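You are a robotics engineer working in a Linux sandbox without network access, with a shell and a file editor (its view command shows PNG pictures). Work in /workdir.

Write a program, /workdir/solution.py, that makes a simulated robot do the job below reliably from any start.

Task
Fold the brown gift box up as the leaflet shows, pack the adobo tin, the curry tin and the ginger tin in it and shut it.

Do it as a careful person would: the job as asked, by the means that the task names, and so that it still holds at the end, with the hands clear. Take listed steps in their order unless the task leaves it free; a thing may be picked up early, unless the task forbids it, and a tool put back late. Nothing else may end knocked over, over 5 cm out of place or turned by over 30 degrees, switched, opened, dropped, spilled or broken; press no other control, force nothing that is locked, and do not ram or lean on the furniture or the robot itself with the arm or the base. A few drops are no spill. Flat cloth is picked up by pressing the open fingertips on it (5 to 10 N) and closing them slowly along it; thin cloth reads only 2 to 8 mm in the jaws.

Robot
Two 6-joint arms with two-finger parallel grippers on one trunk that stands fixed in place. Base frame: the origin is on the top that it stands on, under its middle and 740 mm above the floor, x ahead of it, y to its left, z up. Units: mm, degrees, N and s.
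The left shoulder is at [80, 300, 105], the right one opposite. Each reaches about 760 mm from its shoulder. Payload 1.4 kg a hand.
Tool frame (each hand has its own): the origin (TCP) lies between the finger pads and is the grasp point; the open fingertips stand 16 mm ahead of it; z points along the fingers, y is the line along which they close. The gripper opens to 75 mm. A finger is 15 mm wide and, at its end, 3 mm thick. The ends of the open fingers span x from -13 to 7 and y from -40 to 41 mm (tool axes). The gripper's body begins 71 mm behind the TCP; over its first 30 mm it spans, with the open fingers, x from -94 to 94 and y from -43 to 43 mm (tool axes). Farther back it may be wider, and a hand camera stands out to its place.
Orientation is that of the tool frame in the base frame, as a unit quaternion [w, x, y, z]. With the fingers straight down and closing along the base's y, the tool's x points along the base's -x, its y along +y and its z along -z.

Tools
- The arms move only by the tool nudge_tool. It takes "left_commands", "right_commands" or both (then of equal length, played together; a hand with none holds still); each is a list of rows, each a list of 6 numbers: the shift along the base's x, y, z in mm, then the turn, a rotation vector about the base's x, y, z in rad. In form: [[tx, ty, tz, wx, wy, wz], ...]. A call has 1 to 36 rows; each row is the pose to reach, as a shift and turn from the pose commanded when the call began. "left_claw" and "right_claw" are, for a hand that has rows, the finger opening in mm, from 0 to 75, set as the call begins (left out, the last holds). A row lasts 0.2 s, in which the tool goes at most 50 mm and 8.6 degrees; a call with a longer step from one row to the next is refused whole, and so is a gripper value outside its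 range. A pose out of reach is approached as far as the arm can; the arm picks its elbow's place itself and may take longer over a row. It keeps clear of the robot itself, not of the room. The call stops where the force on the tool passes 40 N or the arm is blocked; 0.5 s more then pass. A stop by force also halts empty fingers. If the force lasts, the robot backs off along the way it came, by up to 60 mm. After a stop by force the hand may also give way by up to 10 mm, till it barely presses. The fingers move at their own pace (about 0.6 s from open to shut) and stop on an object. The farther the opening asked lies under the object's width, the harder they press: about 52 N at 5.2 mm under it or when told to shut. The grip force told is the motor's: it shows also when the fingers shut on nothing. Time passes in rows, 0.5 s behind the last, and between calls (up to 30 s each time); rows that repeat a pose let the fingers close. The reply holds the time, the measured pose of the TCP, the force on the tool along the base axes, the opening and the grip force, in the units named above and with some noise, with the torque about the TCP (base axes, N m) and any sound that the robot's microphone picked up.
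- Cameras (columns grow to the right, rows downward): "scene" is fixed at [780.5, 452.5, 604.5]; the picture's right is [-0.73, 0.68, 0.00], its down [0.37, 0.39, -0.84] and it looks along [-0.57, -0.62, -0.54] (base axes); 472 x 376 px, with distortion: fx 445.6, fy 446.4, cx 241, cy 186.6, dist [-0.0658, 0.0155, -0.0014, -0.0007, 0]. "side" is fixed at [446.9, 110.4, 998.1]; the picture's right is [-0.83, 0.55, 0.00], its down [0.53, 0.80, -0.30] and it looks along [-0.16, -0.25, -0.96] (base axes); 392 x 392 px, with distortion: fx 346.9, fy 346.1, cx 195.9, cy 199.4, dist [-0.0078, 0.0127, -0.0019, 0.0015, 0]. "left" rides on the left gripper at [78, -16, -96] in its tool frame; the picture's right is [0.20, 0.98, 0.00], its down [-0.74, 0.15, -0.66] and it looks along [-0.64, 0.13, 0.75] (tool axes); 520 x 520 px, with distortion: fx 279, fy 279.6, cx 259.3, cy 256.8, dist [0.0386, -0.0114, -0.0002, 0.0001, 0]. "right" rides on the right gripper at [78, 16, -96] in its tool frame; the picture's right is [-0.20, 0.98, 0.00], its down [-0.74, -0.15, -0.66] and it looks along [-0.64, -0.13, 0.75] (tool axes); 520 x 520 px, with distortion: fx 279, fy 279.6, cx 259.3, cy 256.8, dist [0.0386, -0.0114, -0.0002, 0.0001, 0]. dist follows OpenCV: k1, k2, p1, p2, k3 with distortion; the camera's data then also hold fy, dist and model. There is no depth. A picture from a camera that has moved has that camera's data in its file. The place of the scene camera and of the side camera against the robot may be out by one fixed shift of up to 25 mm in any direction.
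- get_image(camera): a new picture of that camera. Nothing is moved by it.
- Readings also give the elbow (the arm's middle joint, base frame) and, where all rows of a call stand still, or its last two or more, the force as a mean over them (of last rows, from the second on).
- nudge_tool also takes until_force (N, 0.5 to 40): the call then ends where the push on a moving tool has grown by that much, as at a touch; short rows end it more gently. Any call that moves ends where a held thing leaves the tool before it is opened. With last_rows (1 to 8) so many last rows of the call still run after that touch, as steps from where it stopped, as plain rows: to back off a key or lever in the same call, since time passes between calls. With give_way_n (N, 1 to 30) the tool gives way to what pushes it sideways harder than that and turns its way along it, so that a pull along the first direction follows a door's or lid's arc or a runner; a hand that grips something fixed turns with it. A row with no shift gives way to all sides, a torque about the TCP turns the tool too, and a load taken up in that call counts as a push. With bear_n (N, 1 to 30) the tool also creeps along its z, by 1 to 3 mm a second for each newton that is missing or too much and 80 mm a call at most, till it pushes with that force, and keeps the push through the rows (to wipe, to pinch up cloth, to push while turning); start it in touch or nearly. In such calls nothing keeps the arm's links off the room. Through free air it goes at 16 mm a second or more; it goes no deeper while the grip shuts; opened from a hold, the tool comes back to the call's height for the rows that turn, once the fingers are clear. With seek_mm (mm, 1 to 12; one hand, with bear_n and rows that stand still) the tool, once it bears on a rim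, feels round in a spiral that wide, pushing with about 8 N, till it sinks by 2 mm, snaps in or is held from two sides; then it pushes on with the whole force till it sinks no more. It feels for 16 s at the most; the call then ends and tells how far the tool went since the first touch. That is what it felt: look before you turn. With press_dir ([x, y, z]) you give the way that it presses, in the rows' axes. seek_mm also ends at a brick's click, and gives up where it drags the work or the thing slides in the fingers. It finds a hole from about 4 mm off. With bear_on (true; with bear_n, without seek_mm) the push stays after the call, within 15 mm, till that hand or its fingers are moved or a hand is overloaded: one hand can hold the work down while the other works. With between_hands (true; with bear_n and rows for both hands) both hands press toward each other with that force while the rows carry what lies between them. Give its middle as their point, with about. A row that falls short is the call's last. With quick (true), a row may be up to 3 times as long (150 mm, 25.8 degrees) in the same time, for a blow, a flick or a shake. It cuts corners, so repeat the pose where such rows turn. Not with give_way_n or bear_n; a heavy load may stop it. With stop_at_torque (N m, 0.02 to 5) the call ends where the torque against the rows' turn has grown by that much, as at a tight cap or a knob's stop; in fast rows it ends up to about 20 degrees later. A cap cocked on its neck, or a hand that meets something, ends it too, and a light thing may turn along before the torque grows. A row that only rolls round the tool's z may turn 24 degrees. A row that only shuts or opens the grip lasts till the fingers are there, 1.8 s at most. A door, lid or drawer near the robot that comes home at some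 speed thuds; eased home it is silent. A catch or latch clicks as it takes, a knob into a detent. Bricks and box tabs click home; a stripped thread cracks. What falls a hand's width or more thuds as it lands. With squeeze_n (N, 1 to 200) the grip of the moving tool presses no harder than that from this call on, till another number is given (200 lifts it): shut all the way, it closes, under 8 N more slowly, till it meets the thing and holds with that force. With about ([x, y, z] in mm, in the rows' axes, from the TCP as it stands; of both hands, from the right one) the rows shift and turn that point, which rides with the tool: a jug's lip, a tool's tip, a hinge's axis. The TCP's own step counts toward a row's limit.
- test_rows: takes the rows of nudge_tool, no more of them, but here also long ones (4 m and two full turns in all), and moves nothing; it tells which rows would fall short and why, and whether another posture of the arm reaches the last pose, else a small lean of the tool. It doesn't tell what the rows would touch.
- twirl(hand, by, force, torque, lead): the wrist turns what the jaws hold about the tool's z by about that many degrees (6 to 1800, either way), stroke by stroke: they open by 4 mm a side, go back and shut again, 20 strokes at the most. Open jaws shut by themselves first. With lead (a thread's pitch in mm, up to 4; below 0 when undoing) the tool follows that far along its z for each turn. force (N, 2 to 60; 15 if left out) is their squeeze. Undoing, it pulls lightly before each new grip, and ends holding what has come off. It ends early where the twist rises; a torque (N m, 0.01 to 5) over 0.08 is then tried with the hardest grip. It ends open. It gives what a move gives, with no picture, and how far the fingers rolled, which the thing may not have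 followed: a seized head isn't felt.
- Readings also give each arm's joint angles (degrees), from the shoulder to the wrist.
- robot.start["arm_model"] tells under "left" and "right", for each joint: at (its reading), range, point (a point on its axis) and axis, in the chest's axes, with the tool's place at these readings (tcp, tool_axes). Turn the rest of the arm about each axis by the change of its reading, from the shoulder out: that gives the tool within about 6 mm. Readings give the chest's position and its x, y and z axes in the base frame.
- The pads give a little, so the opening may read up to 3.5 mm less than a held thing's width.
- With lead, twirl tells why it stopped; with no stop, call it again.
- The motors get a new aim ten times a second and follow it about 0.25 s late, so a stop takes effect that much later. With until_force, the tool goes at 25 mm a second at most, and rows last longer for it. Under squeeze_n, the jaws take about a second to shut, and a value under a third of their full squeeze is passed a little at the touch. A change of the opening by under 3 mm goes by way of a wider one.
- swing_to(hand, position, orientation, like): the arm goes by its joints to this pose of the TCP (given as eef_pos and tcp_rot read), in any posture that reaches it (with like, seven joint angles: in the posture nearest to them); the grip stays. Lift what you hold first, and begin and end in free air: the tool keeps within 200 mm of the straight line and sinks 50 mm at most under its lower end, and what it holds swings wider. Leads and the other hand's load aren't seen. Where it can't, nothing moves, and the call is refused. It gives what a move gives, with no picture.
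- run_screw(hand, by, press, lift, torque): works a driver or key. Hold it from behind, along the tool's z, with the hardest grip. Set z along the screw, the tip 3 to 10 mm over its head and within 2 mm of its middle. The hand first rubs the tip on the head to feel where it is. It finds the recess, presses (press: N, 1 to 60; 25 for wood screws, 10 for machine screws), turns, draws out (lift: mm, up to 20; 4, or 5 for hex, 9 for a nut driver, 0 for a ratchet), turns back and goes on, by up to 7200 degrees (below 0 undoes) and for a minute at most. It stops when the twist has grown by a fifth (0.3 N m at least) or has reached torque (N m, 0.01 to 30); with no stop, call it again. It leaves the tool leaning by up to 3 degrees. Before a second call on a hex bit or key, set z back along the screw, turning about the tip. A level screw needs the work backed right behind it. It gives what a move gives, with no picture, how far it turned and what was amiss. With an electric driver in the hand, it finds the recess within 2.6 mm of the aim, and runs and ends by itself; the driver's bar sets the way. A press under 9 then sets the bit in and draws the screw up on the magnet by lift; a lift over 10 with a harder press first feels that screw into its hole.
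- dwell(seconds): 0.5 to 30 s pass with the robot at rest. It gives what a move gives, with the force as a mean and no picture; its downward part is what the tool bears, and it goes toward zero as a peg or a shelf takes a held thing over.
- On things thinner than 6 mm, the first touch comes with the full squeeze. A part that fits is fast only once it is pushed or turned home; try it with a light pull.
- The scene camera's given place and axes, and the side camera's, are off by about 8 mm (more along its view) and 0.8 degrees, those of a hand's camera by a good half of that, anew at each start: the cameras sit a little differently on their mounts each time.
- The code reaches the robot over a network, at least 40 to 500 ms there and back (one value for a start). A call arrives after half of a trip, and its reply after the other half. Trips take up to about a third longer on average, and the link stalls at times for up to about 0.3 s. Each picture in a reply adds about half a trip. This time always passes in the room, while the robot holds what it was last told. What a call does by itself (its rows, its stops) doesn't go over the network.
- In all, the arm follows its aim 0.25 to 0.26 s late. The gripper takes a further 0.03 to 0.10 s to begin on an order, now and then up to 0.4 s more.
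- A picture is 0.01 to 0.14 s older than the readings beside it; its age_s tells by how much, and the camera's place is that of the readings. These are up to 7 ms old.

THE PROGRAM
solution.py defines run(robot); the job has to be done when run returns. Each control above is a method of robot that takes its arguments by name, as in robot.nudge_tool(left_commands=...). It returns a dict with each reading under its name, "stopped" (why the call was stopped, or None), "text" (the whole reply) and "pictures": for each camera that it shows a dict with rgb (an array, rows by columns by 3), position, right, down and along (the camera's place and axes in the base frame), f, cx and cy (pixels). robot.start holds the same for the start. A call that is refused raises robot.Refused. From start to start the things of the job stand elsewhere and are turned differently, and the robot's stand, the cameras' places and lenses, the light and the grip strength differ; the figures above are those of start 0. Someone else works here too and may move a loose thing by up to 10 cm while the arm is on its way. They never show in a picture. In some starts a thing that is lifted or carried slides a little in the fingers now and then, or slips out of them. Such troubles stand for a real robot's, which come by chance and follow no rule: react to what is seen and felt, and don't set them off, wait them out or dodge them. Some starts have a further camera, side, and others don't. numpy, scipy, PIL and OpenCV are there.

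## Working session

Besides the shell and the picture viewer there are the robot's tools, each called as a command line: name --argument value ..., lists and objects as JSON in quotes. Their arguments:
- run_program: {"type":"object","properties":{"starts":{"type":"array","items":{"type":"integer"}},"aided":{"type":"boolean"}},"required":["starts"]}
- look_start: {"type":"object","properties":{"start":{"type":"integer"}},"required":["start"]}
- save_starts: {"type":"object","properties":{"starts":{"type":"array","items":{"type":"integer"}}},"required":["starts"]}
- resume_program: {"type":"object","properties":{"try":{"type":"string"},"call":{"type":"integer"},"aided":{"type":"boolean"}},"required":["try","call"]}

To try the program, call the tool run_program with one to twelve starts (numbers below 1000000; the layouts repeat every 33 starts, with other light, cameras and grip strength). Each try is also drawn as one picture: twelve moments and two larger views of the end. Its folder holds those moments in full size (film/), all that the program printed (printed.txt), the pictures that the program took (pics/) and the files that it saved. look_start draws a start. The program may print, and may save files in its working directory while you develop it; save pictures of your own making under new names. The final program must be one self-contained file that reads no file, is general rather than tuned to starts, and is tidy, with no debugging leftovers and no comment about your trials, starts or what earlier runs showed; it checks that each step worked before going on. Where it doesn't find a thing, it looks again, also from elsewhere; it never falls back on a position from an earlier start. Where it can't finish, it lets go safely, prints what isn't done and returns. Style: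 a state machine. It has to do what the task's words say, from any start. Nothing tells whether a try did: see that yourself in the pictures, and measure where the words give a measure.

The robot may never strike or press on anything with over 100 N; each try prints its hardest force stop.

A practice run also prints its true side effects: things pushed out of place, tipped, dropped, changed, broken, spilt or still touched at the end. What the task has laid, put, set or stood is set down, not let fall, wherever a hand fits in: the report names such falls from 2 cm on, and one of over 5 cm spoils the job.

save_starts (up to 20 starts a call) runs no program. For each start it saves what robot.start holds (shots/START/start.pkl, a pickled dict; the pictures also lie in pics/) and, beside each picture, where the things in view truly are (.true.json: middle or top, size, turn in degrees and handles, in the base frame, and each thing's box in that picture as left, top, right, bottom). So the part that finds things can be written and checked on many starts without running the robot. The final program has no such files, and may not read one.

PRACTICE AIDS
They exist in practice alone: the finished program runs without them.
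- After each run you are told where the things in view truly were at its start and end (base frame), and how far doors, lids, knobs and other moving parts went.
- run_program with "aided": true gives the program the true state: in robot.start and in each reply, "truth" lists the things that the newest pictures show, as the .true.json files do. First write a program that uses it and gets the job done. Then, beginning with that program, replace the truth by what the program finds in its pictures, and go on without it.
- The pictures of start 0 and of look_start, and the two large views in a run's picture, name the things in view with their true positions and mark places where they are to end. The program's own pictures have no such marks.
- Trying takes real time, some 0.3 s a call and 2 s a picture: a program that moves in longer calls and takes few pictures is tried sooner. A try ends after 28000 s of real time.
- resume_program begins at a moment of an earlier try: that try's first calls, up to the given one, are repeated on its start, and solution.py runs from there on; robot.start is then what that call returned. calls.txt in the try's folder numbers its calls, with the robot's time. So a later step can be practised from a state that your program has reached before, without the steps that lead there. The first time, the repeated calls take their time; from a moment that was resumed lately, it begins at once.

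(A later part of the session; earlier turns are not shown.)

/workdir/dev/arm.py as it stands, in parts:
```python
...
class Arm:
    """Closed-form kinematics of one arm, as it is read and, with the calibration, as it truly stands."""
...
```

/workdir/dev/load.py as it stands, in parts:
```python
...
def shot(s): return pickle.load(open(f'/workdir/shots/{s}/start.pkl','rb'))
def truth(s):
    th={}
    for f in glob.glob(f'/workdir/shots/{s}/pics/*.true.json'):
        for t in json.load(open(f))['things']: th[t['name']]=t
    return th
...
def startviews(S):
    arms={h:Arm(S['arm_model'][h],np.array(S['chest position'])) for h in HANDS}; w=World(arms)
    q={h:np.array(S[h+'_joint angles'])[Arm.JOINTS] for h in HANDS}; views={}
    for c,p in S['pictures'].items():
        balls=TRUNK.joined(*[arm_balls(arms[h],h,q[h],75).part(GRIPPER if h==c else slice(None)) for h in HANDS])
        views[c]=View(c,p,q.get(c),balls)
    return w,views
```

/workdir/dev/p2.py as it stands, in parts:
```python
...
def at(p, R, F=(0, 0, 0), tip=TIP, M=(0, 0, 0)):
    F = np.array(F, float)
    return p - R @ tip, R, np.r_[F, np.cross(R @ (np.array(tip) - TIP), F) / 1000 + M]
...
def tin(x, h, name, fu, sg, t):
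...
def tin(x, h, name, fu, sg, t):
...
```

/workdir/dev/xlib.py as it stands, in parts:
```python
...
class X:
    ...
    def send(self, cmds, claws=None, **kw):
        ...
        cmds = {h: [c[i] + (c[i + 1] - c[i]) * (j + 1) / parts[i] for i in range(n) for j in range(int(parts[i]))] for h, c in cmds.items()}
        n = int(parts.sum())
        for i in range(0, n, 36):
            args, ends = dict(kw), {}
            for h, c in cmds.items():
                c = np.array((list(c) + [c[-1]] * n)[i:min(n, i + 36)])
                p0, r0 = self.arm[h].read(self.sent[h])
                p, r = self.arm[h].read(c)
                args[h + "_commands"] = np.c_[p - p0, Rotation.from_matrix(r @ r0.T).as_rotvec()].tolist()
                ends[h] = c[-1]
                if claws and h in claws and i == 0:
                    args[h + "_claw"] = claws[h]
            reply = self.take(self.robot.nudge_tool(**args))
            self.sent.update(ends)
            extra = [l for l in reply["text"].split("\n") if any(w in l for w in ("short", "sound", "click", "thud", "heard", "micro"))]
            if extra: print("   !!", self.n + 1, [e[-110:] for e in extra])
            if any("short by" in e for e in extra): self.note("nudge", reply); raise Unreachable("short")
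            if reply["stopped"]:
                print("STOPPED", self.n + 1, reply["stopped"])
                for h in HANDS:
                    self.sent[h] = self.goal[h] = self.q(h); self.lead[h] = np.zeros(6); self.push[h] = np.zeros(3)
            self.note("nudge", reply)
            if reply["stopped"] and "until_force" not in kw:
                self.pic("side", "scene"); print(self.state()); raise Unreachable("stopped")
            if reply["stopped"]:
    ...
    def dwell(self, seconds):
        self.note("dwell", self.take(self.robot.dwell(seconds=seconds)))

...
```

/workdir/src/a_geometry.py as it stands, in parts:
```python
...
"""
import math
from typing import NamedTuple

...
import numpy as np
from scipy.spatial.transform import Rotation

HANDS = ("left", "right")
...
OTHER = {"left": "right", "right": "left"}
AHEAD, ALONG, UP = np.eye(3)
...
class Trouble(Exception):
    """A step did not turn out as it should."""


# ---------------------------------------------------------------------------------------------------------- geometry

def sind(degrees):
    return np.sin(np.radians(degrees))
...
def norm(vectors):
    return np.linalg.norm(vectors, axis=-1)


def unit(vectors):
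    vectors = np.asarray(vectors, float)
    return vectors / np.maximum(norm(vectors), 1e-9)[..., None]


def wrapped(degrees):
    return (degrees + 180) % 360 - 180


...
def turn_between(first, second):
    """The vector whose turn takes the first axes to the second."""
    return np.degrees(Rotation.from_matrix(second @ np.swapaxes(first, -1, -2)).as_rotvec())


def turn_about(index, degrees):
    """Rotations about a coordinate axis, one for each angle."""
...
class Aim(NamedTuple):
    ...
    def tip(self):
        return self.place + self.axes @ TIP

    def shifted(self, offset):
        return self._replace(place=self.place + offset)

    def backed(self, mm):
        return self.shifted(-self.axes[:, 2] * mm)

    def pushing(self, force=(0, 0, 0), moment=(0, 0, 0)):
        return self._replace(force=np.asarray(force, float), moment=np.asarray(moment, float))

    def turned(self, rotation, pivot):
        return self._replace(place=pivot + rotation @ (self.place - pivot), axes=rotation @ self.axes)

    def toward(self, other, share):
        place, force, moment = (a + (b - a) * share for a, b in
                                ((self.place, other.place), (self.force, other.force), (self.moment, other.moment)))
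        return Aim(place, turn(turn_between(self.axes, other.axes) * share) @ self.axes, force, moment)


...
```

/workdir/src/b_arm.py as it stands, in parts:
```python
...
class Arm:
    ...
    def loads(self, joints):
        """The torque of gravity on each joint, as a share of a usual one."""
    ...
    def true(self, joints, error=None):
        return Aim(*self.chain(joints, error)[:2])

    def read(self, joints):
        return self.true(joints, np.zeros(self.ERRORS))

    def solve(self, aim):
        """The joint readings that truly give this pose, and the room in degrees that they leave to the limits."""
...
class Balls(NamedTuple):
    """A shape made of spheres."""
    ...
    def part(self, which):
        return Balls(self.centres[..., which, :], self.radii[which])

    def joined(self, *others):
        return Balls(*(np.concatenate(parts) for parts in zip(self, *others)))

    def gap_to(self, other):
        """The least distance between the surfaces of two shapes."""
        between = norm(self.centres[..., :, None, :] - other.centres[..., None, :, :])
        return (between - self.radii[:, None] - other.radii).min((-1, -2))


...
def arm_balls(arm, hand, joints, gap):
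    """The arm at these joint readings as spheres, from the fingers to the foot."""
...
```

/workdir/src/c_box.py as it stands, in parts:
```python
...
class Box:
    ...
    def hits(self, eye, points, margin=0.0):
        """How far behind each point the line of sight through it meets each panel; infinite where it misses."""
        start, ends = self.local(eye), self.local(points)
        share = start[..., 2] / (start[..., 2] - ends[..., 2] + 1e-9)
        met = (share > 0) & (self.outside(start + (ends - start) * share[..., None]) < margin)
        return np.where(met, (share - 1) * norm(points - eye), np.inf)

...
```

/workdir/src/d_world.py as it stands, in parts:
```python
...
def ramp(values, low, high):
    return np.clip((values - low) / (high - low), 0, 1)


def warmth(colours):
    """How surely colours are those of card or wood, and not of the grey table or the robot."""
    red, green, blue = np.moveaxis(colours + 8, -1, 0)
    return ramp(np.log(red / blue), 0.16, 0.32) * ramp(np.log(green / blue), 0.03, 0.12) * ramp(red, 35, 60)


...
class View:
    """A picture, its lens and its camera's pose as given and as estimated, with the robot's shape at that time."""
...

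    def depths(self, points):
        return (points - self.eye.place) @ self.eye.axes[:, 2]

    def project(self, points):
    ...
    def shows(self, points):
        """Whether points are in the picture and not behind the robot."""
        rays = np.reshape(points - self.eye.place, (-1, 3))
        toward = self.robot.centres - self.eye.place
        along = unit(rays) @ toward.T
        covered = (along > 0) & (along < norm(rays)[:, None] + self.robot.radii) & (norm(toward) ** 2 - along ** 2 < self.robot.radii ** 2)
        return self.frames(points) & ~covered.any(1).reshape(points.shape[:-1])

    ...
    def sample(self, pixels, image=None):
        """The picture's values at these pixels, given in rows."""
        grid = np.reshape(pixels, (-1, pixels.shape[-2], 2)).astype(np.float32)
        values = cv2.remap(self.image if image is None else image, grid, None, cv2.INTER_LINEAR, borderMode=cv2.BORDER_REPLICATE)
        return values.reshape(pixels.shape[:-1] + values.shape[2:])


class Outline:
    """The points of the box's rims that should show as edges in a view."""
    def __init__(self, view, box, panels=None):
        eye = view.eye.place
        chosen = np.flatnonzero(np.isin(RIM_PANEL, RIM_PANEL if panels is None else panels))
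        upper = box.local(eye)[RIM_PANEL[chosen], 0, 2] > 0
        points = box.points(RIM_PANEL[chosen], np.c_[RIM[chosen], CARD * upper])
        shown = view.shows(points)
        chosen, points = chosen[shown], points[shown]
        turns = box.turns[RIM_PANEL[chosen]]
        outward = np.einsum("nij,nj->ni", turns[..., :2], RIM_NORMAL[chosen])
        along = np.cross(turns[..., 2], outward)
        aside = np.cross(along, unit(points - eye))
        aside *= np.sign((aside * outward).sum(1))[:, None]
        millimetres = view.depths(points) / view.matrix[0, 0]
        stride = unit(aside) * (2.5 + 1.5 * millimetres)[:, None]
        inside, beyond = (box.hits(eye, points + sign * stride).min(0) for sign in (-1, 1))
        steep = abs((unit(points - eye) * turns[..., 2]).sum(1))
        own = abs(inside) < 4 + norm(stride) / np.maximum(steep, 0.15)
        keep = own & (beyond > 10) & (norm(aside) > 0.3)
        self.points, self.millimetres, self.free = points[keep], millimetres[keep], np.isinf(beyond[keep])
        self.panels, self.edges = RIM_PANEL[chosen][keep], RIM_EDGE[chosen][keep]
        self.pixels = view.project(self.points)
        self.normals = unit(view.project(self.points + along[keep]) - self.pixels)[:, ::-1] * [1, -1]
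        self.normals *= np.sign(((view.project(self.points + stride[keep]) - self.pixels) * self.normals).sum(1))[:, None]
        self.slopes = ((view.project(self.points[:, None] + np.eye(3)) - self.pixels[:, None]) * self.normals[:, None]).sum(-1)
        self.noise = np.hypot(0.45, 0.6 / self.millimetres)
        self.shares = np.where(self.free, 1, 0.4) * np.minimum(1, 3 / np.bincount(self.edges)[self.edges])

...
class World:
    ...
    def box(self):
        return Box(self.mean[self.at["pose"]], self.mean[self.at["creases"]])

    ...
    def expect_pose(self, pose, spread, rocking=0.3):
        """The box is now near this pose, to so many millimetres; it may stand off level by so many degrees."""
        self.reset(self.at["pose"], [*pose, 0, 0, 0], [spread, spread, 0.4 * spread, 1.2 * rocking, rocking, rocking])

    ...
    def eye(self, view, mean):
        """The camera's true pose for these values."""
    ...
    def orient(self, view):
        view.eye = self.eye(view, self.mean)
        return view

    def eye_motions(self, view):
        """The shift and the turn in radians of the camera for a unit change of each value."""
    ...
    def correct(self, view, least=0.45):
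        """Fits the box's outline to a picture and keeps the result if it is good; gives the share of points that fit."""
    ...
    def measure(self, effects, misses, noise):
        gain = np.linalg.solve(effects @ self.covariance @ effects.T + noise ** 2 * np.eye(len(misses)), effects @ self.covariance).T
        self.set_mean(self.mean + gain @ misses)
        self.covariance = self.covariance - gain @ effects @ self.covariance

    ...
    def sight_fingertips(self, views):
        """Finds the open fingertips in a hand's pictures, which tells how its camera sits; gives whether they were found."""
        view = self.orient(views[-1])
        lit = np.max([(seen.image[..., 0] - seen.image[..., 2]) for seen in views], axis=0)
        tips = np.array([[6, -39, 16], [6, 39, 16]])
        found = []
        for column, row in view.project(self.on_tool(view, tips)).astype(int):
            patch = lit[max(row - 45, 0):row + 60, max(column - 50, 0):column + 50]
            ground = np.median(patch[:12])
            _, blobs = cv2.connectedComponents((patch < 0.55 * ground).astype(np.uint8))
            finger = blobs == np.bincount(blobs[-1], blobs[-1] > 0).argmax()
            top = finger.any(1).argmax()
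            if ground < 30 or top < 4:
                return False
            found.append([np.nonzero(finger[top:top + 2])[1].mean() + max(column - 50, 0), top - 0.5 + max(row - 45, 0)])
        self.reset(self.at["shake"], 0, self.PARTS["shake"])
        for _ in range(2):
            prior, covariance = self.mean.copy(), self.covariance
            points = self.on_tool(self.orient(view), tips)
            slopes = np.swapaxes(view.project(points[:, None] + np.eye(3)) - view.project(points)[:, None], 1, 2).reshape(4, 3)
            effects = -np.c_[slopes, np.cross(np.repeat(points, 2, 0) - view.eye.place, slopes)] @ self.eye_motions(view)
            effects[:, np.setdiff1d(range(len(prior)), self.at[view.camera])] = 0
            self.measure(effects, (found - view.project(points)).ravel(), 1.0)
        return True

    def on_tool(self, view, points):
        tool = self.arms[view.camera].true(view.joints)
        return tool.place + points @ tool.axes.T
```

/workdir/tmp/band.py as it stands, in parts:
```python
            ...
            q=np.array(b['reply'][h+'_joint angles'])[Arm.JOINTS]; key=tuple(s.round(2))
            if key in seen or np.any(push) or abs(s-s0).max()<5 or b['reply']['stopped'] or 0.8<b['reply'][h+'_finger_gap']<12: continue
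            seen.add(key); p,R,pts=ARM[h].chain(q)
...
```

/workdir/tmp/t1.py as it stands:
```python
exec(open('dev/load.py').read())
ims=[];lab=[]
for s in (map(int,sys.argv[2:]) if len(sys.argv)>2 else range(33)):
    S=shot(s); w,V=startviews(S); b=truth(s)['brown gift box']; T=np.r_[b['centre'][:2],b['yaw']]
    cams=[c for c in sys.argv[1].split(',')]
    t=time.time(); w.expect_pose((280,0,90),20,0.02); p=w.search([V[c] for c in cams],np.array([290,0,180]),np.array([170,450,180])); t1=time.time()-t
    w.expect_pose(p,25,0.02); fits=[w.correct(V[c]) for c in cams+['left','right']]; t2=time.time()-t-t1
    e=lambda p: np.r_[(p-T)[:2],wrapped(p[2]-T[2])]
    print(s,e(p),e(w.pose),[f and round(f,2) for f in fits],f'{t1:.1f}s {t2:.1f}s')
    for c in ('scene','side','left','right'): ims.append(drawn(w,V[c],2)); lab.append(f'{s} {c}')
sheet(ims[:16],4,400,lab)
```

```bash
cd /workdir; python3 tmp/t1.py scene | awk '{print substr($0,1,48)}' | paste - - ; python3 tmp/t1.py side,scene 11 15 4 27 >/dev/null
```

```text
0 [12.3 26.5  0.8] [-0.3  5.6  0.4] [np.float64(	1 [3.5 8.5 0.5] [ 1.  15.3  0.6] [np.float64(0.8
2 [  0.7 -13.6  -0.3] [ 7.8  8.1 -0.9] [np.float	3 [ -6.9 -34.8   2.9] [-2.1 -8.   0.8] [np.float
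4 [41.1 40.6 -1.5] [20.4 18.9 -0. ] [np.float64(	5 [  7.6 -19.2  -0.6] [-2.4 -0.4 -0.6] [np.float
6 [0.4 8.7 0.4] [ 4.1  9.5 -0.3] [np.float64(0.8	7 [-18.9  13.8   0.9] [-5.1 14.8  0.6] [np.float
8 [ 11.2 -13.8   0.7] [10.8  2.6  0.2] [np.float	9 [-10.5  -8.4  -0.3] [-10.9  -4.8   0.2] [np.fl
10 [ 2.1 12.8 -0. ] [ 5.2  5.  -0.7] [np.float64	11 [-22.4 -30.4   0.5] [ 1.6  1.5 -0.9] [np.floa
12 [  9.9 -29.3   0.6] [ 16.  -17.9  -0.1] [np.f	13 [-62.9 -83.8  78.7] [-62.9 -83.8  78.7] [np.f
14 [-19.4  -8.2  -0.1] [ 0.3 -6.9  0.3] [np.floa	15 [20.3  5.8 -0.8] [19.4  4.8 -0.6] [np.float64
16 [13.6 12.3  0.2] [ 8.7 -9.3  1.1] [np.float64	17 [14.8 47.4 -0.9] [12.2 13.1 -0.5] [np.float64
18 [13.1  8.1 -1.5] [ 5.6  1.1 -0.9] [np.float64	19 [-48.4   8.8  -0.8] [ 1.3  4.  -0.7] [np.floa
20 [-8.8 32.1  0.3] [-0.4 -1.1  0. ] [np.float64	21 [-20.7   3.1   0.2] [-11.6  12.4   0.6] [np.f
22 [-20.5  -8.5  -1.9] [-10.8   5.9  -0.5] [np.f	23 [22.2  9.8  0.3] [16.4 12.7 -0.5] [np.float64
24 [-12.   14.1  -0. ] [-7.7 -5.3 -0.4] [np.floa	25 [ 0.6 36.1  1.4] [ 2.8 -1.2  0.6] [np.float64
26 [-13.5   3.5  -0.5] [3.6 3.5 0. ] [np.float64	27 [18.4 -7.   0.1] [ 4.8  1.5 -0.5] [np.float64
28 [-21.3   5.   -0.2] [-12.4  -6.8  -0.9] [np.f	29 [27.  16.9  1.1] [-1.8 12.2 -0. ] [np.float64
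30 [  0.5 -35.4   0.2] [5.6 0.8 0. ] [np.float64	31 [ 14.  -13.6   0.2] [ -0.5 -23.8   0.1] [np.f
32 [ -2.8 -16.2  -0. ] [ 2.3 -5.8 -0. ] [np.floa	
```

View /workdir/tmp/a.png

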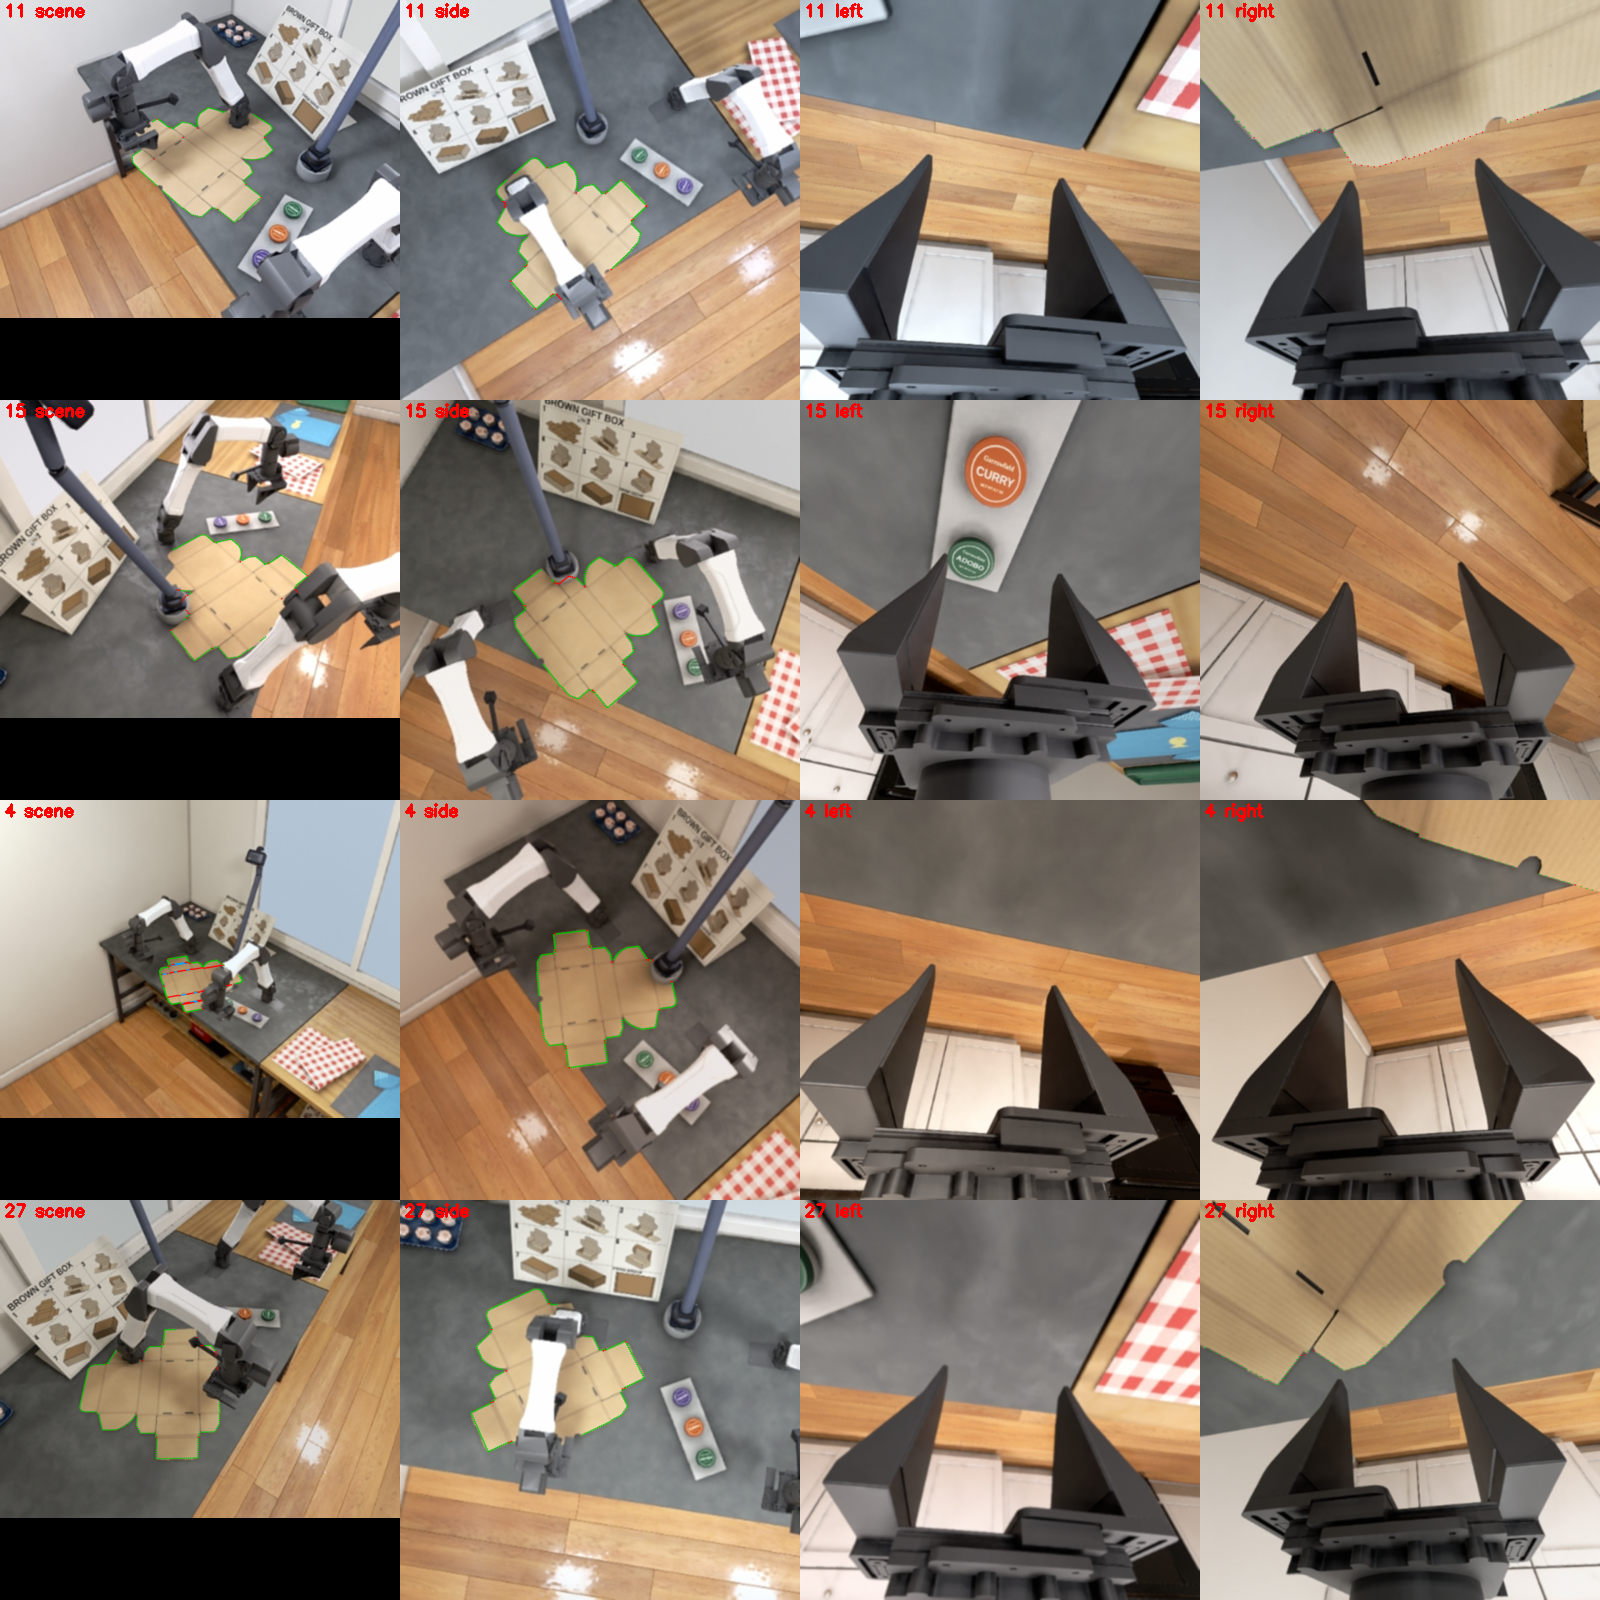

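```bash
cd /workdir; python3 - <<'E'
p='src/d_world.py'; s=open(p).read()
s=s.replace('''        steep = abs((unit(points - eye) * turns[..., 2]).sum(1))
        own = abs(inside) < 4 + norm(stride) / np.maximum(steep, 0.15)
        keep = own & (beyond > 10) & (norm(aside) > 0.3)
''','''        near = 5 + norm(stride) / np.maximum(abs((unit(points - eye) * turns[..., 2]).sum(1)), 0.15)
        keep = (abs(inside) < near) & (beyond > near) & (norm(aside) > 0.3)
''')
s=s.replace('''        for _ in range(2):
            prior, covariance = self.mean.copy(), self.covariance
            points = self.on_tool(self.orient(view), tips)
            slopes = np.swapaxes(view.project(points[:, None] + np.eye(3)) - view.project(points)[:, None], 1, 2).reshape(4, 3)
            effects = -np.c_[slopes, np.cross(np.repeat(points, 2, 0) - view.eye.place, slopes)] @ self.eye_motions(view)
            effects[:, np.setdiff1d(range(len(prior)), self.at[view.camera])] = 0
            self.measure(effects, (found - view.project(points)).ravel(), 1.0)
        return True
''','''        points, mount = self.on_tool(self.orient(view), tips), self.at[view.camera]
        slopes = np.swapaxes(view.project(points[:, None] + np.eye(3)) - view.project(points)[:, None], 1, 2).reshape(4, 3)
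        effects = np.zeros((4, len(self.mean)))
        effects[:, mount] = -np.c_[slopes, np.cross(np.repeat(points, 2, 0) - view.eye.place, slopes)] @ self.eye_motions(view)[:, mount]
        self.measure(effects, (found - view.project(points)).ravel(), 1.0)
        return True

    def gain(self, view, parts):
        """How much a picture from this view would tell about these values."""
        outline = Outline(self.orient(view), self.box())
        if outline.free.sum() < 25:
            return 0
        effects = self.effects(view, outline, self.eye_motions(view)) * (np.sqrt(outline.shares) / outline.noise)[:, None]
        root = self.root()
        after = root @ np.linalg.solve(root.T @ effects.T @ effects @ root + np.eye(len(root)), root.T)
        before, after = (np.linalg.slogdet(c[np.ix_(parts, parts)] + 0.01 * np.eye(len(parts)))[1] for c in (self.covariance, after))
        return before - after
''')
s+='''

TINS = {"adobo tin": (135, 35), "curry tin": (17, 12), "ginger tin": (268, 32)}
TIN_RADIUS, TIN_HEIGHT, BOARD_HEIGHT = 25.5, 18, 8


def ground_grid(centre, reach, grain, height):
    steps = np.arange(-reach, reach + 1, grain)
    return np.stack(np.broadcast_arrays(centre[0] + steps[:, None], centre[1] + steps, height), -1).astype(float)


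def tin_likeness(colours, name):
    """How surely colours have the hue of this tin."""
    hue, saturation, value = np.moveaxis(cv2.cvtColor(colours, cv2.COLOR_RGB2HSV), -1, 0)
    wanted, tolerance = TINS[name]
    least = 0.55 if wanted < 60 else 0.2
    return ramp(-abs(wrapped(hue - wanted)), -tolerance, -0.7 * tolerance) * ramp(saturation, least - 0.1, least + 0.05) * ramp(value, 25, 45)


def find_tin(views, name, centre, reach, grain, floor=BOARD_HEIGHT):
    """The middle of the tin that stands on a floor of this height within reach of a centre, or None."""
    grid = ground_grid(centre, reach + 45, grain, floor + 0.6 * TIN_HEIGHT)
    away = norm(ground_grid((0, 0), 45 // grain * grain, grain, 0))
    disc, ring = ((part / part.sum()).astype(np.float32) for part in (away < TIN_RADIUS - 3, abs(away - 40) < 4))
    best, place = 0.22, None
    for view in views:
        shown = view.shows(grid).astype(np.float32)
        colours = view.sample(view.project(grid))
        alike = (tin_likeness(colours, name) * shown).astype(np.float32)
        around = np.maximum(alike, (warmth(colours) * shown).astype(np.float32) * (floor > CARD))
        scores = (cv2.filter2D(alike, -1, disc) - cv2.filter2D(around, -1, ring)) * (norm(grid[..., :2] - centre[:2]) < reach)
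        peak = np.unravel_index(scores.argmax(), scores.shape)
        if scores[peak] > best:
            blob = grid[(alike > 0.4) & (norm(grid - grid[peak]) < 38)][:, :2].astype(np.float32)
            hull = cv2.moments(cv2.convexHull(blob))
            best, place = scores[peak], np.array([hull["m10"] / hull["m00"], hull["m01"] / hull["m00"], floor + TIN_HEIGHT / 2])
    return place


class TableEdge(NamedTuple):
    """The table's front edge: the direction off the table, and how far out in that direction it lies."""
    outward: np.ndarray
    distance: float

    def overhang(self, points):
        return points @ self.outward - self.distance

    @staticmethod
    def find(views, box):
        """The longest straight border near the box that has grey table inside and wooden floor outside, or None."""
        grid, points, slopes = ground_grid(box.centre, 480, 3, 0), [], []
        for view in views:
            clear = view.shows(grid) & (norm(grid - view.eye.place) < 2.6 * view.eye.place[2])
            clear[clear] = np.isinf(box.hits(view.eye.place, grid[clear], 12).min(0))
            warm = warmth(view.sample(view.project(grid))).astype(np.float32)
            slope = np.stack([cv2.Sobel(warm, -1, 0, 1), cv2.Sobel(warm, -1, 1, 0), 0 * warm], -1)
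            border = (norm(slope) > 2) & (cv2.erode(clear.astype(np.uint8), np.ones((5, 5))) > 0)
            border &= ((view.eye.place - grid) * unit(slope)).sum(-1) < 0.2 * view.eye.place[2]
            points.append(grid[border])
            slopes.append(unit(slope[border]))
        points, slopes = np.vstack(points), np.vstack(slopes)
        most, best = 0, None
        for outward in turn_about(2, np.arange(-55, 56.0))[..., 0]:
            facing = points[slopes @ outward > 0.9]
            for distance in np.unique(np.round(facing @ outward / 4)) * 4:
                on = facing[abs(facing @ outward - distance) < 5]
                length = len(np.unique(np.round(on @ np.cross(UP, outward) / 10))) * 10
                score = length * np.exp(-abs(distance - box.centre @ outward) / 300)
                if score > most and length >= 150 and distance > box.centre @ outward:
                    most, best = score, (on, outward)
        if best is None:
            return None
        on, rough = best
        outward = np.cross(np.linalg.svd(on - on.mean(0), full_matrices=False)[2][0], UP)
        outward *= np.sign(outward @ rough)
        return TableEdge(outward, on.mean(0) @ outward)
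'''
s=s.replace('''    def depths(self, points):''','''    def imagined(self, arm, joints, robot):
        """The view that this hand's camera would have at other joint readings."""
        other, now, then = copy.copy(self), arm.read(self.joints), arm.read(joints)
        other.joints, other.robot = joints, robot
        other.given = self.given.turned(then.axes @ now.axes.T, now.place).shifted(then.place - now.place)
        return other

    def depths(self, points):''')
open(p,'w').write(s)
p='src/a_geometry.py'; s=open(p).read()
s=s.replace('import math\n','import copy\nimport math\n')
open(p,'w').write(s)
E
cat > src/e_body.py <<'E'


# ------------------------------------------------------------------------------------------------------------- moving

class Body:
    """Sends joint paths as rows, with allowance for the joints' softness and friction.

    A path has one line for each step: six joint readings, then the force and the moment that the fingertips are to exert.
    """
    STIFFNESS = np.array([80, 80, 80, 10, 10, 10.0])
    FRICTION = np.array([0.35, 0.2, 0.47, 0.8, 0.78, 0.68])
    LOAD_FRICTION = np.array([0, 1.0, 0.65, 0.4, 0, 0])

    def __init__(self, robot):
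        self.robot, self.reply, self.clicks = robot, robot.start, 0
        self.arms = {hand: Arm(robot.start["arm_model"][hand], np.array(robot.start["chest position"])) for hand in HANDS}
        self.sent, self.goal, self.lead = {}, {}, {}
        self.take_over()

    def take_over(self):
        """Goes on from where the arms stand, as the robot does after a stop."""
        for hand in HANDS:
            self.sent[hand], self.goal[hand], self.lead[hand] = self.joints(hand), np.r_[self.joints(hand), np.zeros(6)], np.zeros(6)

    def joints(self, hand):
        return np.array(self.reply[hand + "_joint angles"], float)[Arm.JOINTS]

    def gap(self, hand):
        return self.reply[hand + "_finger_gap"]

    def pose(self, hand):
        return self.arms[hand].true(self.joints(hand))

    def aim(self, hand):
        goal = self.goal[hand]
        return self.arms[hand].true(goal[:6]).pushing(goal[6:9], goal[9:])

    def balls(self, hand, joints=None, gap=None):
        return arm_balls(self.arms[hand], hand, self.joints(hand) if joints is None else joints, self.gap(hand) if gap is None else gap)

    def shape(self, camera, joints=None):
        """What of the robot may stand in a camera's sight."""
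        return TRUNK.joined(*(self.balls(hand, joints).part(GRIPPER) if hand == camera else self.balls(hand) for hand in HANDS))

    def picture(self, camera):
        picture = self.robot.get_image(camera=camera)["pictures"][camera]
        return View(camera, picture, self.joints(camera) if camera in HANDS else None, self.shape(camera))

    def wait(self, seconds):
        for start in range(0, seconds, 30):
            self.reply = self.robot.dwell(seconds=min(30, seconds - start))

    def strained(self, hand, step):
        """The joint command at which the arm exerts a step's force and moment."""
        pose = self.arms[hand].true(step[:6] + np.vstack([np.zeros(6), 0.01 * np.eye(6)]))
        motions = np.c_[(pose.tip[1:] - pose.tip[0]) / 1000, np.radians(turn_between(pose.axes[0], pose.axes[1:]))] / math.radians(0.01)
        return step[:6] + np.degrees(motions @ step[6:] / self.STIFFNESS)

    def friction(self, hand, joints):
        return self.FRICTION + self.LOAD_FRICTION * abs(self.arms[hand].loads(joints))

    def play(self, paths, claws=None, hold=2, **options):
        commands = {}
        for hand, path in paths.items():
            lead, last, rows = self.lead[hand], self.strained(hand, self.goal[hand]), []
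            for step in path:
                command, band = self.strained(hand, step), self.friction(hand, step[:6])
                lead = np.clip(lead + 3 * (command - last), np.minimum(-band, lead), np.maximum(band, lead))
                rows.append(command + lead)
                last = command
            commands[hand], self.lead[hand], self.goal[hand] = rows + rows[-1:] * hold, lead, path[-1]
        self.send(commands, claws, **options)

    def send(self, commands, claws=None, **options):
        count = max(map(len, commands.values()))
        commands = {hand: np.array([self.sent[hand], *rows, *[rows[-1]] * (count - len(rows))]) for hand, rows in commands.items()}
        parts = np.max([self.parts(hand, rows, 46, 8) for hand, rows in commands.items()], axis=0)
        commands = {hand: subdivided(rows, parts) for hand, rows in commands.items()}
        options.update({hand + "_claw": claw for hand, claw in (claws or {}).items() if claw is not None})
        for first in range(0, parts.sum(), 36):
            for hand, rows in commands.items():
                start, poses = self.arms[hand].read(self.sent[hand]), self.arms[hand].read(rows[first:first + 36])
                options[hand + "_commands"] = np.c_[poses.place - start.place, np.radians(turn_between(start.axes, poses.axes))].tolist()
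                self.sent[hand] = rows[first:first + 36][-1]
            self.reply = self.robot.nudge_tool(**options)
            options = {name: value for name, value in options.items() if not name.endswith("_claw")}
            self.clicks += self.reply["text"].count("click")
            if self.reply["stopped"] or "short by" in self.reply["text"]:
                self.take_over()
                raise Stopped(self.reply["stopped"] or "an arm fell short of its aim")

    def parts(self, hand, joints, mm, degrees):
        """Into how many rows each step between joint readings has to be cut."""
        poses = self.arms[hand].read(joints)
        shifts, turns = norm(np.diff(poses.place, axis=0)), norm(turn_between(poses.axes[:-1], poses.axes[1:]))
        return np.ceil(np.maximum(np.maximum(shifts / mm, turns / degrees), 1)).astype(int)

    def line(self, hand, aims, mm=25, degrees=5):
        """The path that takes the tool through these aims in straight lines."""
        path, last = [], self.aim(hand)
        for aim in aims:
            count = math.ceil(max(1, norm(aim.place - last.place) / mm, norm(turn_between(last.axes, aim.axes)) / degrees,
                                  norm(aim.force - last.force) / 3))
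            for step in (last.toward(aim, (i + 1) / count) for i in range(count)):
                joints, room = self.arms[hand].solve(step)
                if room < 1.5:
                    raise Trouble(f"the {hand} arm can't reach {step.place.round()}")
                path.append(np.r_[joints, step.force, step.moment])
            last = aim
        return path

    def move(self, hand, *aims, mm=25, degrees=5, claw=None, hold=2, **options):
        self.play({hand: self.line(hand, aims, mm, degrees)}, {hand: claw}, hold, **options)

    def follow(self, hand, corners, claw=None):
        """Goes through free air along straight lines in joint space."""
        path = []
        for start, end in zip([self.goal[hand][:6], *corners], corners):
            fine = np.linspace(start, end, 9)
            count = max(self.parts(hand, fine, 40 / 8, 7 / 8))
            path += [*np.linspace(start, end, count + 1)[1:], end]
        self.play({hand: np.c_[path, np.zeros((len(path), 6))]}, {hand: claw}, 1)

    def grip(self, hand, claw, **options):
        self.play({hand: [self.goal[hand]] * 4}, {hand: claw}, **options)

    def relax(self, hand):
        """Lets the command come back to where the arm stands, so that it doesn't spring when it is freed."""
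        joints = self.joints(hand)
        self.goal[hand], self.lead[hand] = np.r_[joints, np.zeros(6)], np.zeros(6)
        self.send({hand: np.linspace(self.sent[hand], joints, 4)[1:]})

    def settle(self, hand, within=1.5):
        """In free air, takes up what friction has left between the arm and its aim."""
        for _ in range(2):
            if norm(self.pose(hand).tip - self.aim(hand).tip) < within:
                return
            goal, joints, sent = self.goal[hand][:6], self.joints(hand), self.sent[hand]
            miss, band = goal - joints, self.friction(hand, goal)
            onward = np.sign(miss) * (sent - joints) > 0.5 * band
            command = np.where(abs(miss) < 0.12, sent, np.where(onward, sent + miss, goal + 0.9 * band * np.sign(miss)))
            self.lead[hand] = command - goal
            self.send({hand: [command] * 3})


def subdivided(rows, parts):
    return np.vstack([np.linspace(start, end, count + 1)[1:] for start, end, count in zip(rows, rows[1:], parts)])


class Planner:
    """Finds ways through free air for one arm, among the box, the tins and the rest of the robot."""
    LEVERS = np.array([6, 6, 5, 3.5, 3, 1.6])

    def __init__(self, body, hand, box, things, bounds, gap, load=None):
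        self.body, self.hand, self.box, self.things, self.bounds, self.gap, self.load = body, hand, box, things, bounds, gap, load
        self.arm, self.other = body.arms[hand], body.balls(OTHER[hand])

    def clearance(self, joints):
        """The room in millimetres that is left round the arm, beyond what the robot keeps free by itself."""
        whole = self.body.balls(self.hand, joints, self.gap)
        moving, hand, (low, high) = whole.part(MOVING), whole.part(HAND), self.bounds
        if self.load:
            held = self.arm.true(joints).tip[..., None, :]
            moving = Balls(np.concatenate([moving.centres, held], -2), np.r_[moving.radii, self.load])
        walls = np.minimum(hand.centres - low, high - hand.centres).min(-1) - hand.radii
        return np.min([walls.min(-1), self.box.gap_to(moving), moving.gap_to(self.things), moving.gap_to(TRUNK) - 15,
                       hand.gap_to(whole.part(STAND)) - 5, moving.gap_to(self.other) - 25], axis=0)

    def way(self, end, margin, random):
        """Corners in joint space that lead from where the arm is aimed to these joint readings."""
        ends = np.array([self.body.goal[self.hand][:6], end])
        rooms = self.clearance(ends)

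        def clear(joints):
            needed = np.minimum(margin, (rooms - 2 + 0.12 * norm((joints[:, None] - ends) * self.LEVERS)).min(1))
            return self.clearance(joints) >= needed

        def passable(start, stop):
            return clear(np.linspace(start, stop, 3 + int(norm((stop - start) * self.LEVERS) / 18))).all()

        if passable(*ends):
            return [end]
        for scatter in (12, 25, 45):
            nodes = self.vias(ends, scatter, random)
            nodes = np.vstack([ends, nodes[clear(nodes)][:110]])
            lengths, tried = norm((nodes[:, None] - nodes) * self.LEVERS) + 60, set()
            while len(tried) < 220:
                distances, before = dijkstra(lengths, indices=0, return_predecessors=True)
                if np.isinf(distances[1]):
                    break
                route = [1]
                while route[0]:
                    route.insert(0, before[route[0]])
                for pair in sorted(set(zip(route, route[1:])) - tried):
                    tried.add(pair)
                    if not passable(*nodes[list(pair)]):
                        lengths[pair] = lengths[pair[::-1]] = np.inf
                        break
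                else:
                    return list(nodes[route[1:]])
        raise Trouble(f"there is no free way for the {self.hand} arm")

    def vias(self, ends, scatter, random):
        """Joint readings to pass through: the ends backed off and lifted, and random ones round the way between them."""
        poses = [self.arm.true(joints) for joints in ends]
        near = [self.arm.solve(pose.backed(back).shifted(UP * lift)) for pose in poses
                for back, lift in ((40, 0), (80, 0), (0, 45), (0, 90), (50, 50), (90, 70))]
        near = np.vstack([*(joints for joints, room in near if room > 3), ends])
        first, second = near[random.integers(len(near), size=(2, 500))]
        between = first + (second - first) * random.uniform(size=(500, 1)) + random.normal(size=(500, 6)) * scatter * [0.7, 0.7, 0.7, 1, 1, 1]
        return np.vstack([near[:-2], np.clip(between, self.arm.limits[:, 0] + 6, self.arm.limits[:, 1] - 6)])
E
python3 - <<'E'
p='/workdir/src/a_geometry.py'; s=open(p).read()
s=s.replace('from scipy.spatial','from scipy.sparse.csgraph import dijkstra\nfrom scipy.spatial')
s=s.replace('''    """A step did not turn out as it should."""
''','''    """A step did not turn out as it should."""


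class Stopped(Trouble):
    """The robot stopped a move, or could not finish it."""
''')
open(p,'w').write(s)
E
cat > tmp/t2.py <<'E'
exec(open('dev/load.py').read())
for s in (map(int,sys.argv[2:]) if len(sys.argv)>2 else range(33)):
    S=shot(s); w,V=startviews(S); th=truth(s); b=th['brown gift box']; T=np.r_[b['centre'][:2],b['yaw']]
    cams=[c for c in sys.argv[1].split(',')]
    w.expect_pose(T,1,0.02); fits=[w.correct(V[c]) for c in cams+['left','right']]
    t=time.time(); out=[]
    for n in TINS:
        p=find_tin([w.orient(V[c]) for c in cams],n,np.array([230,150,0]),650,4)
        out.append('none' if p is None else '?' if n not in th else str((p-th[n]['centre'])[:2].round().astype(int)))
    t1=time.time()-t; e=TableEdge.find([w.orient(V[c]) for c in HANDS],w.box())
    print(s,*out,e and (round(np.degrees(np.arctan2(*e.outward[1::-1])),1),round(e.distance)),f'{t1:.1f}s {time.time()-t-t1:.1f}s')
E
python3 tmp/t2.py side,scene | sed 's/np.float64//' | paste - -
```

```text
0 [1 1] [ 1 -1] [1 0] ((0.5), 465) 0.8s 0.2s	1 [ 0 -1] [-3  7] [ 2 -1] ((-0.3), 421) 0.7s 0.2s
2 [ 0 -2] [-1 -2] [-1 -2] ((0.3), 418) 0.6s 0.2s	3 [2 0] [0 1] [ 2 -1] ((0.5), 415) 0.6s 0.3s
4 [ 1 -2] [2 1] [ 0 -1] ((0.3), 418) 0.7s 0.2s	5 [-2  0] [-2 -2] [-2  0] ((-0.2), 465) 0.6s 0.4s
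6 [-7  6] [-4  3] [-3  5] ((0.5), 466) 0.6s 0.2s	7 [ 1 -1] [1 0] [1 0] ((-0.5), 420) 0.5s 0.2s
8 [ 2 -2] [2 0] [ 1 -2] ((-0.2), 418) 0.7s 0.2s	9 [3 0] [4 3] [0 3] ((1.0), 423) 0.6s 0.2s
10 [ 1 -1] [2 0] [ 2 -2] ((-0.1), 471) 0.7s 0.2s	11 [-2 -2] [0 0] [-1  1] ((0.1), 419) 0.6s 0.2s
12 [-1  0] [0 0] [1 3] ((-0.2), 466) 0.6s 0.2s	13 [-1 -8] [ 484 -266] [-1  1] ((1.2), 413) 0.6s 0.2s
14 [-4  3] [-3  2] [-3  4] ((0.8), 470) 0.6s 0.2s	15 [2 0] [ 2 -4] [2 1] ((-41.7), 317) 0.5s 0.2s
16 [4 1] [5 0] [ 2 -1] ((0.3), 470) 0.5s 0.2s	17 [-1 -2] [-2 -3] [ 0 -1] ((0.2), 420) 0.7s 0.2s
18 [ 3 -2] [ 3 -2] [-1  5] ((-0.3), 417) 0.5s 0.2s	19 [ 1 -1] [ 1 -1] [ 0 -1] ((-0.5), 469) 0.7s 0.2s
20 [1 0] [ 0 -1] [1 0] ((-0.3), 415) 0.5s 0.2s	21 [-2 -1] [1 0] [ 0 -1] ((2.9), 409) 0.5s 0.2s
22 [-1  0] [ 1 -1] [-1  0] ((0.5), 413) 0.6s 0.2s	23 [-1  6] [ 3 -1] [1 5] ((-1.2), 473) 0.5s 0.2s
24 [-2 -1] [-1 -2] [-3 -2] None 0.7s 0.2s	25 [ 0 -4] [2 0] [ 1 -2] ((-0.0), 415) 0.5s 0.2s
26 [1 0] [ 1 -1] [1 0] ((-2.7), 479) 0.6s 0.2s	27 [-3  0] [-2  0] [-1 -1] ((-1.0), 523) 0.5s 0.2s
28 [-3 -3] [-2 -2] [-3 -2] ((-0.8), 409) 0.5s 0.2s	29 [3 1] [3 0] [ 3 -1] ((-0.0), 420) 0.6s 0.2s
30 [-3 -1] [0 0] [0 0] ((0.2), 415) 0.5s 0.2s	31 [-1  1] [1 0] [ 0 -1] ((0.6), 420) 0.6s 0.2s
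32 [-1 -3] none [-2 -3] ((-0.2), 468) 0.5s 0.2s	
```

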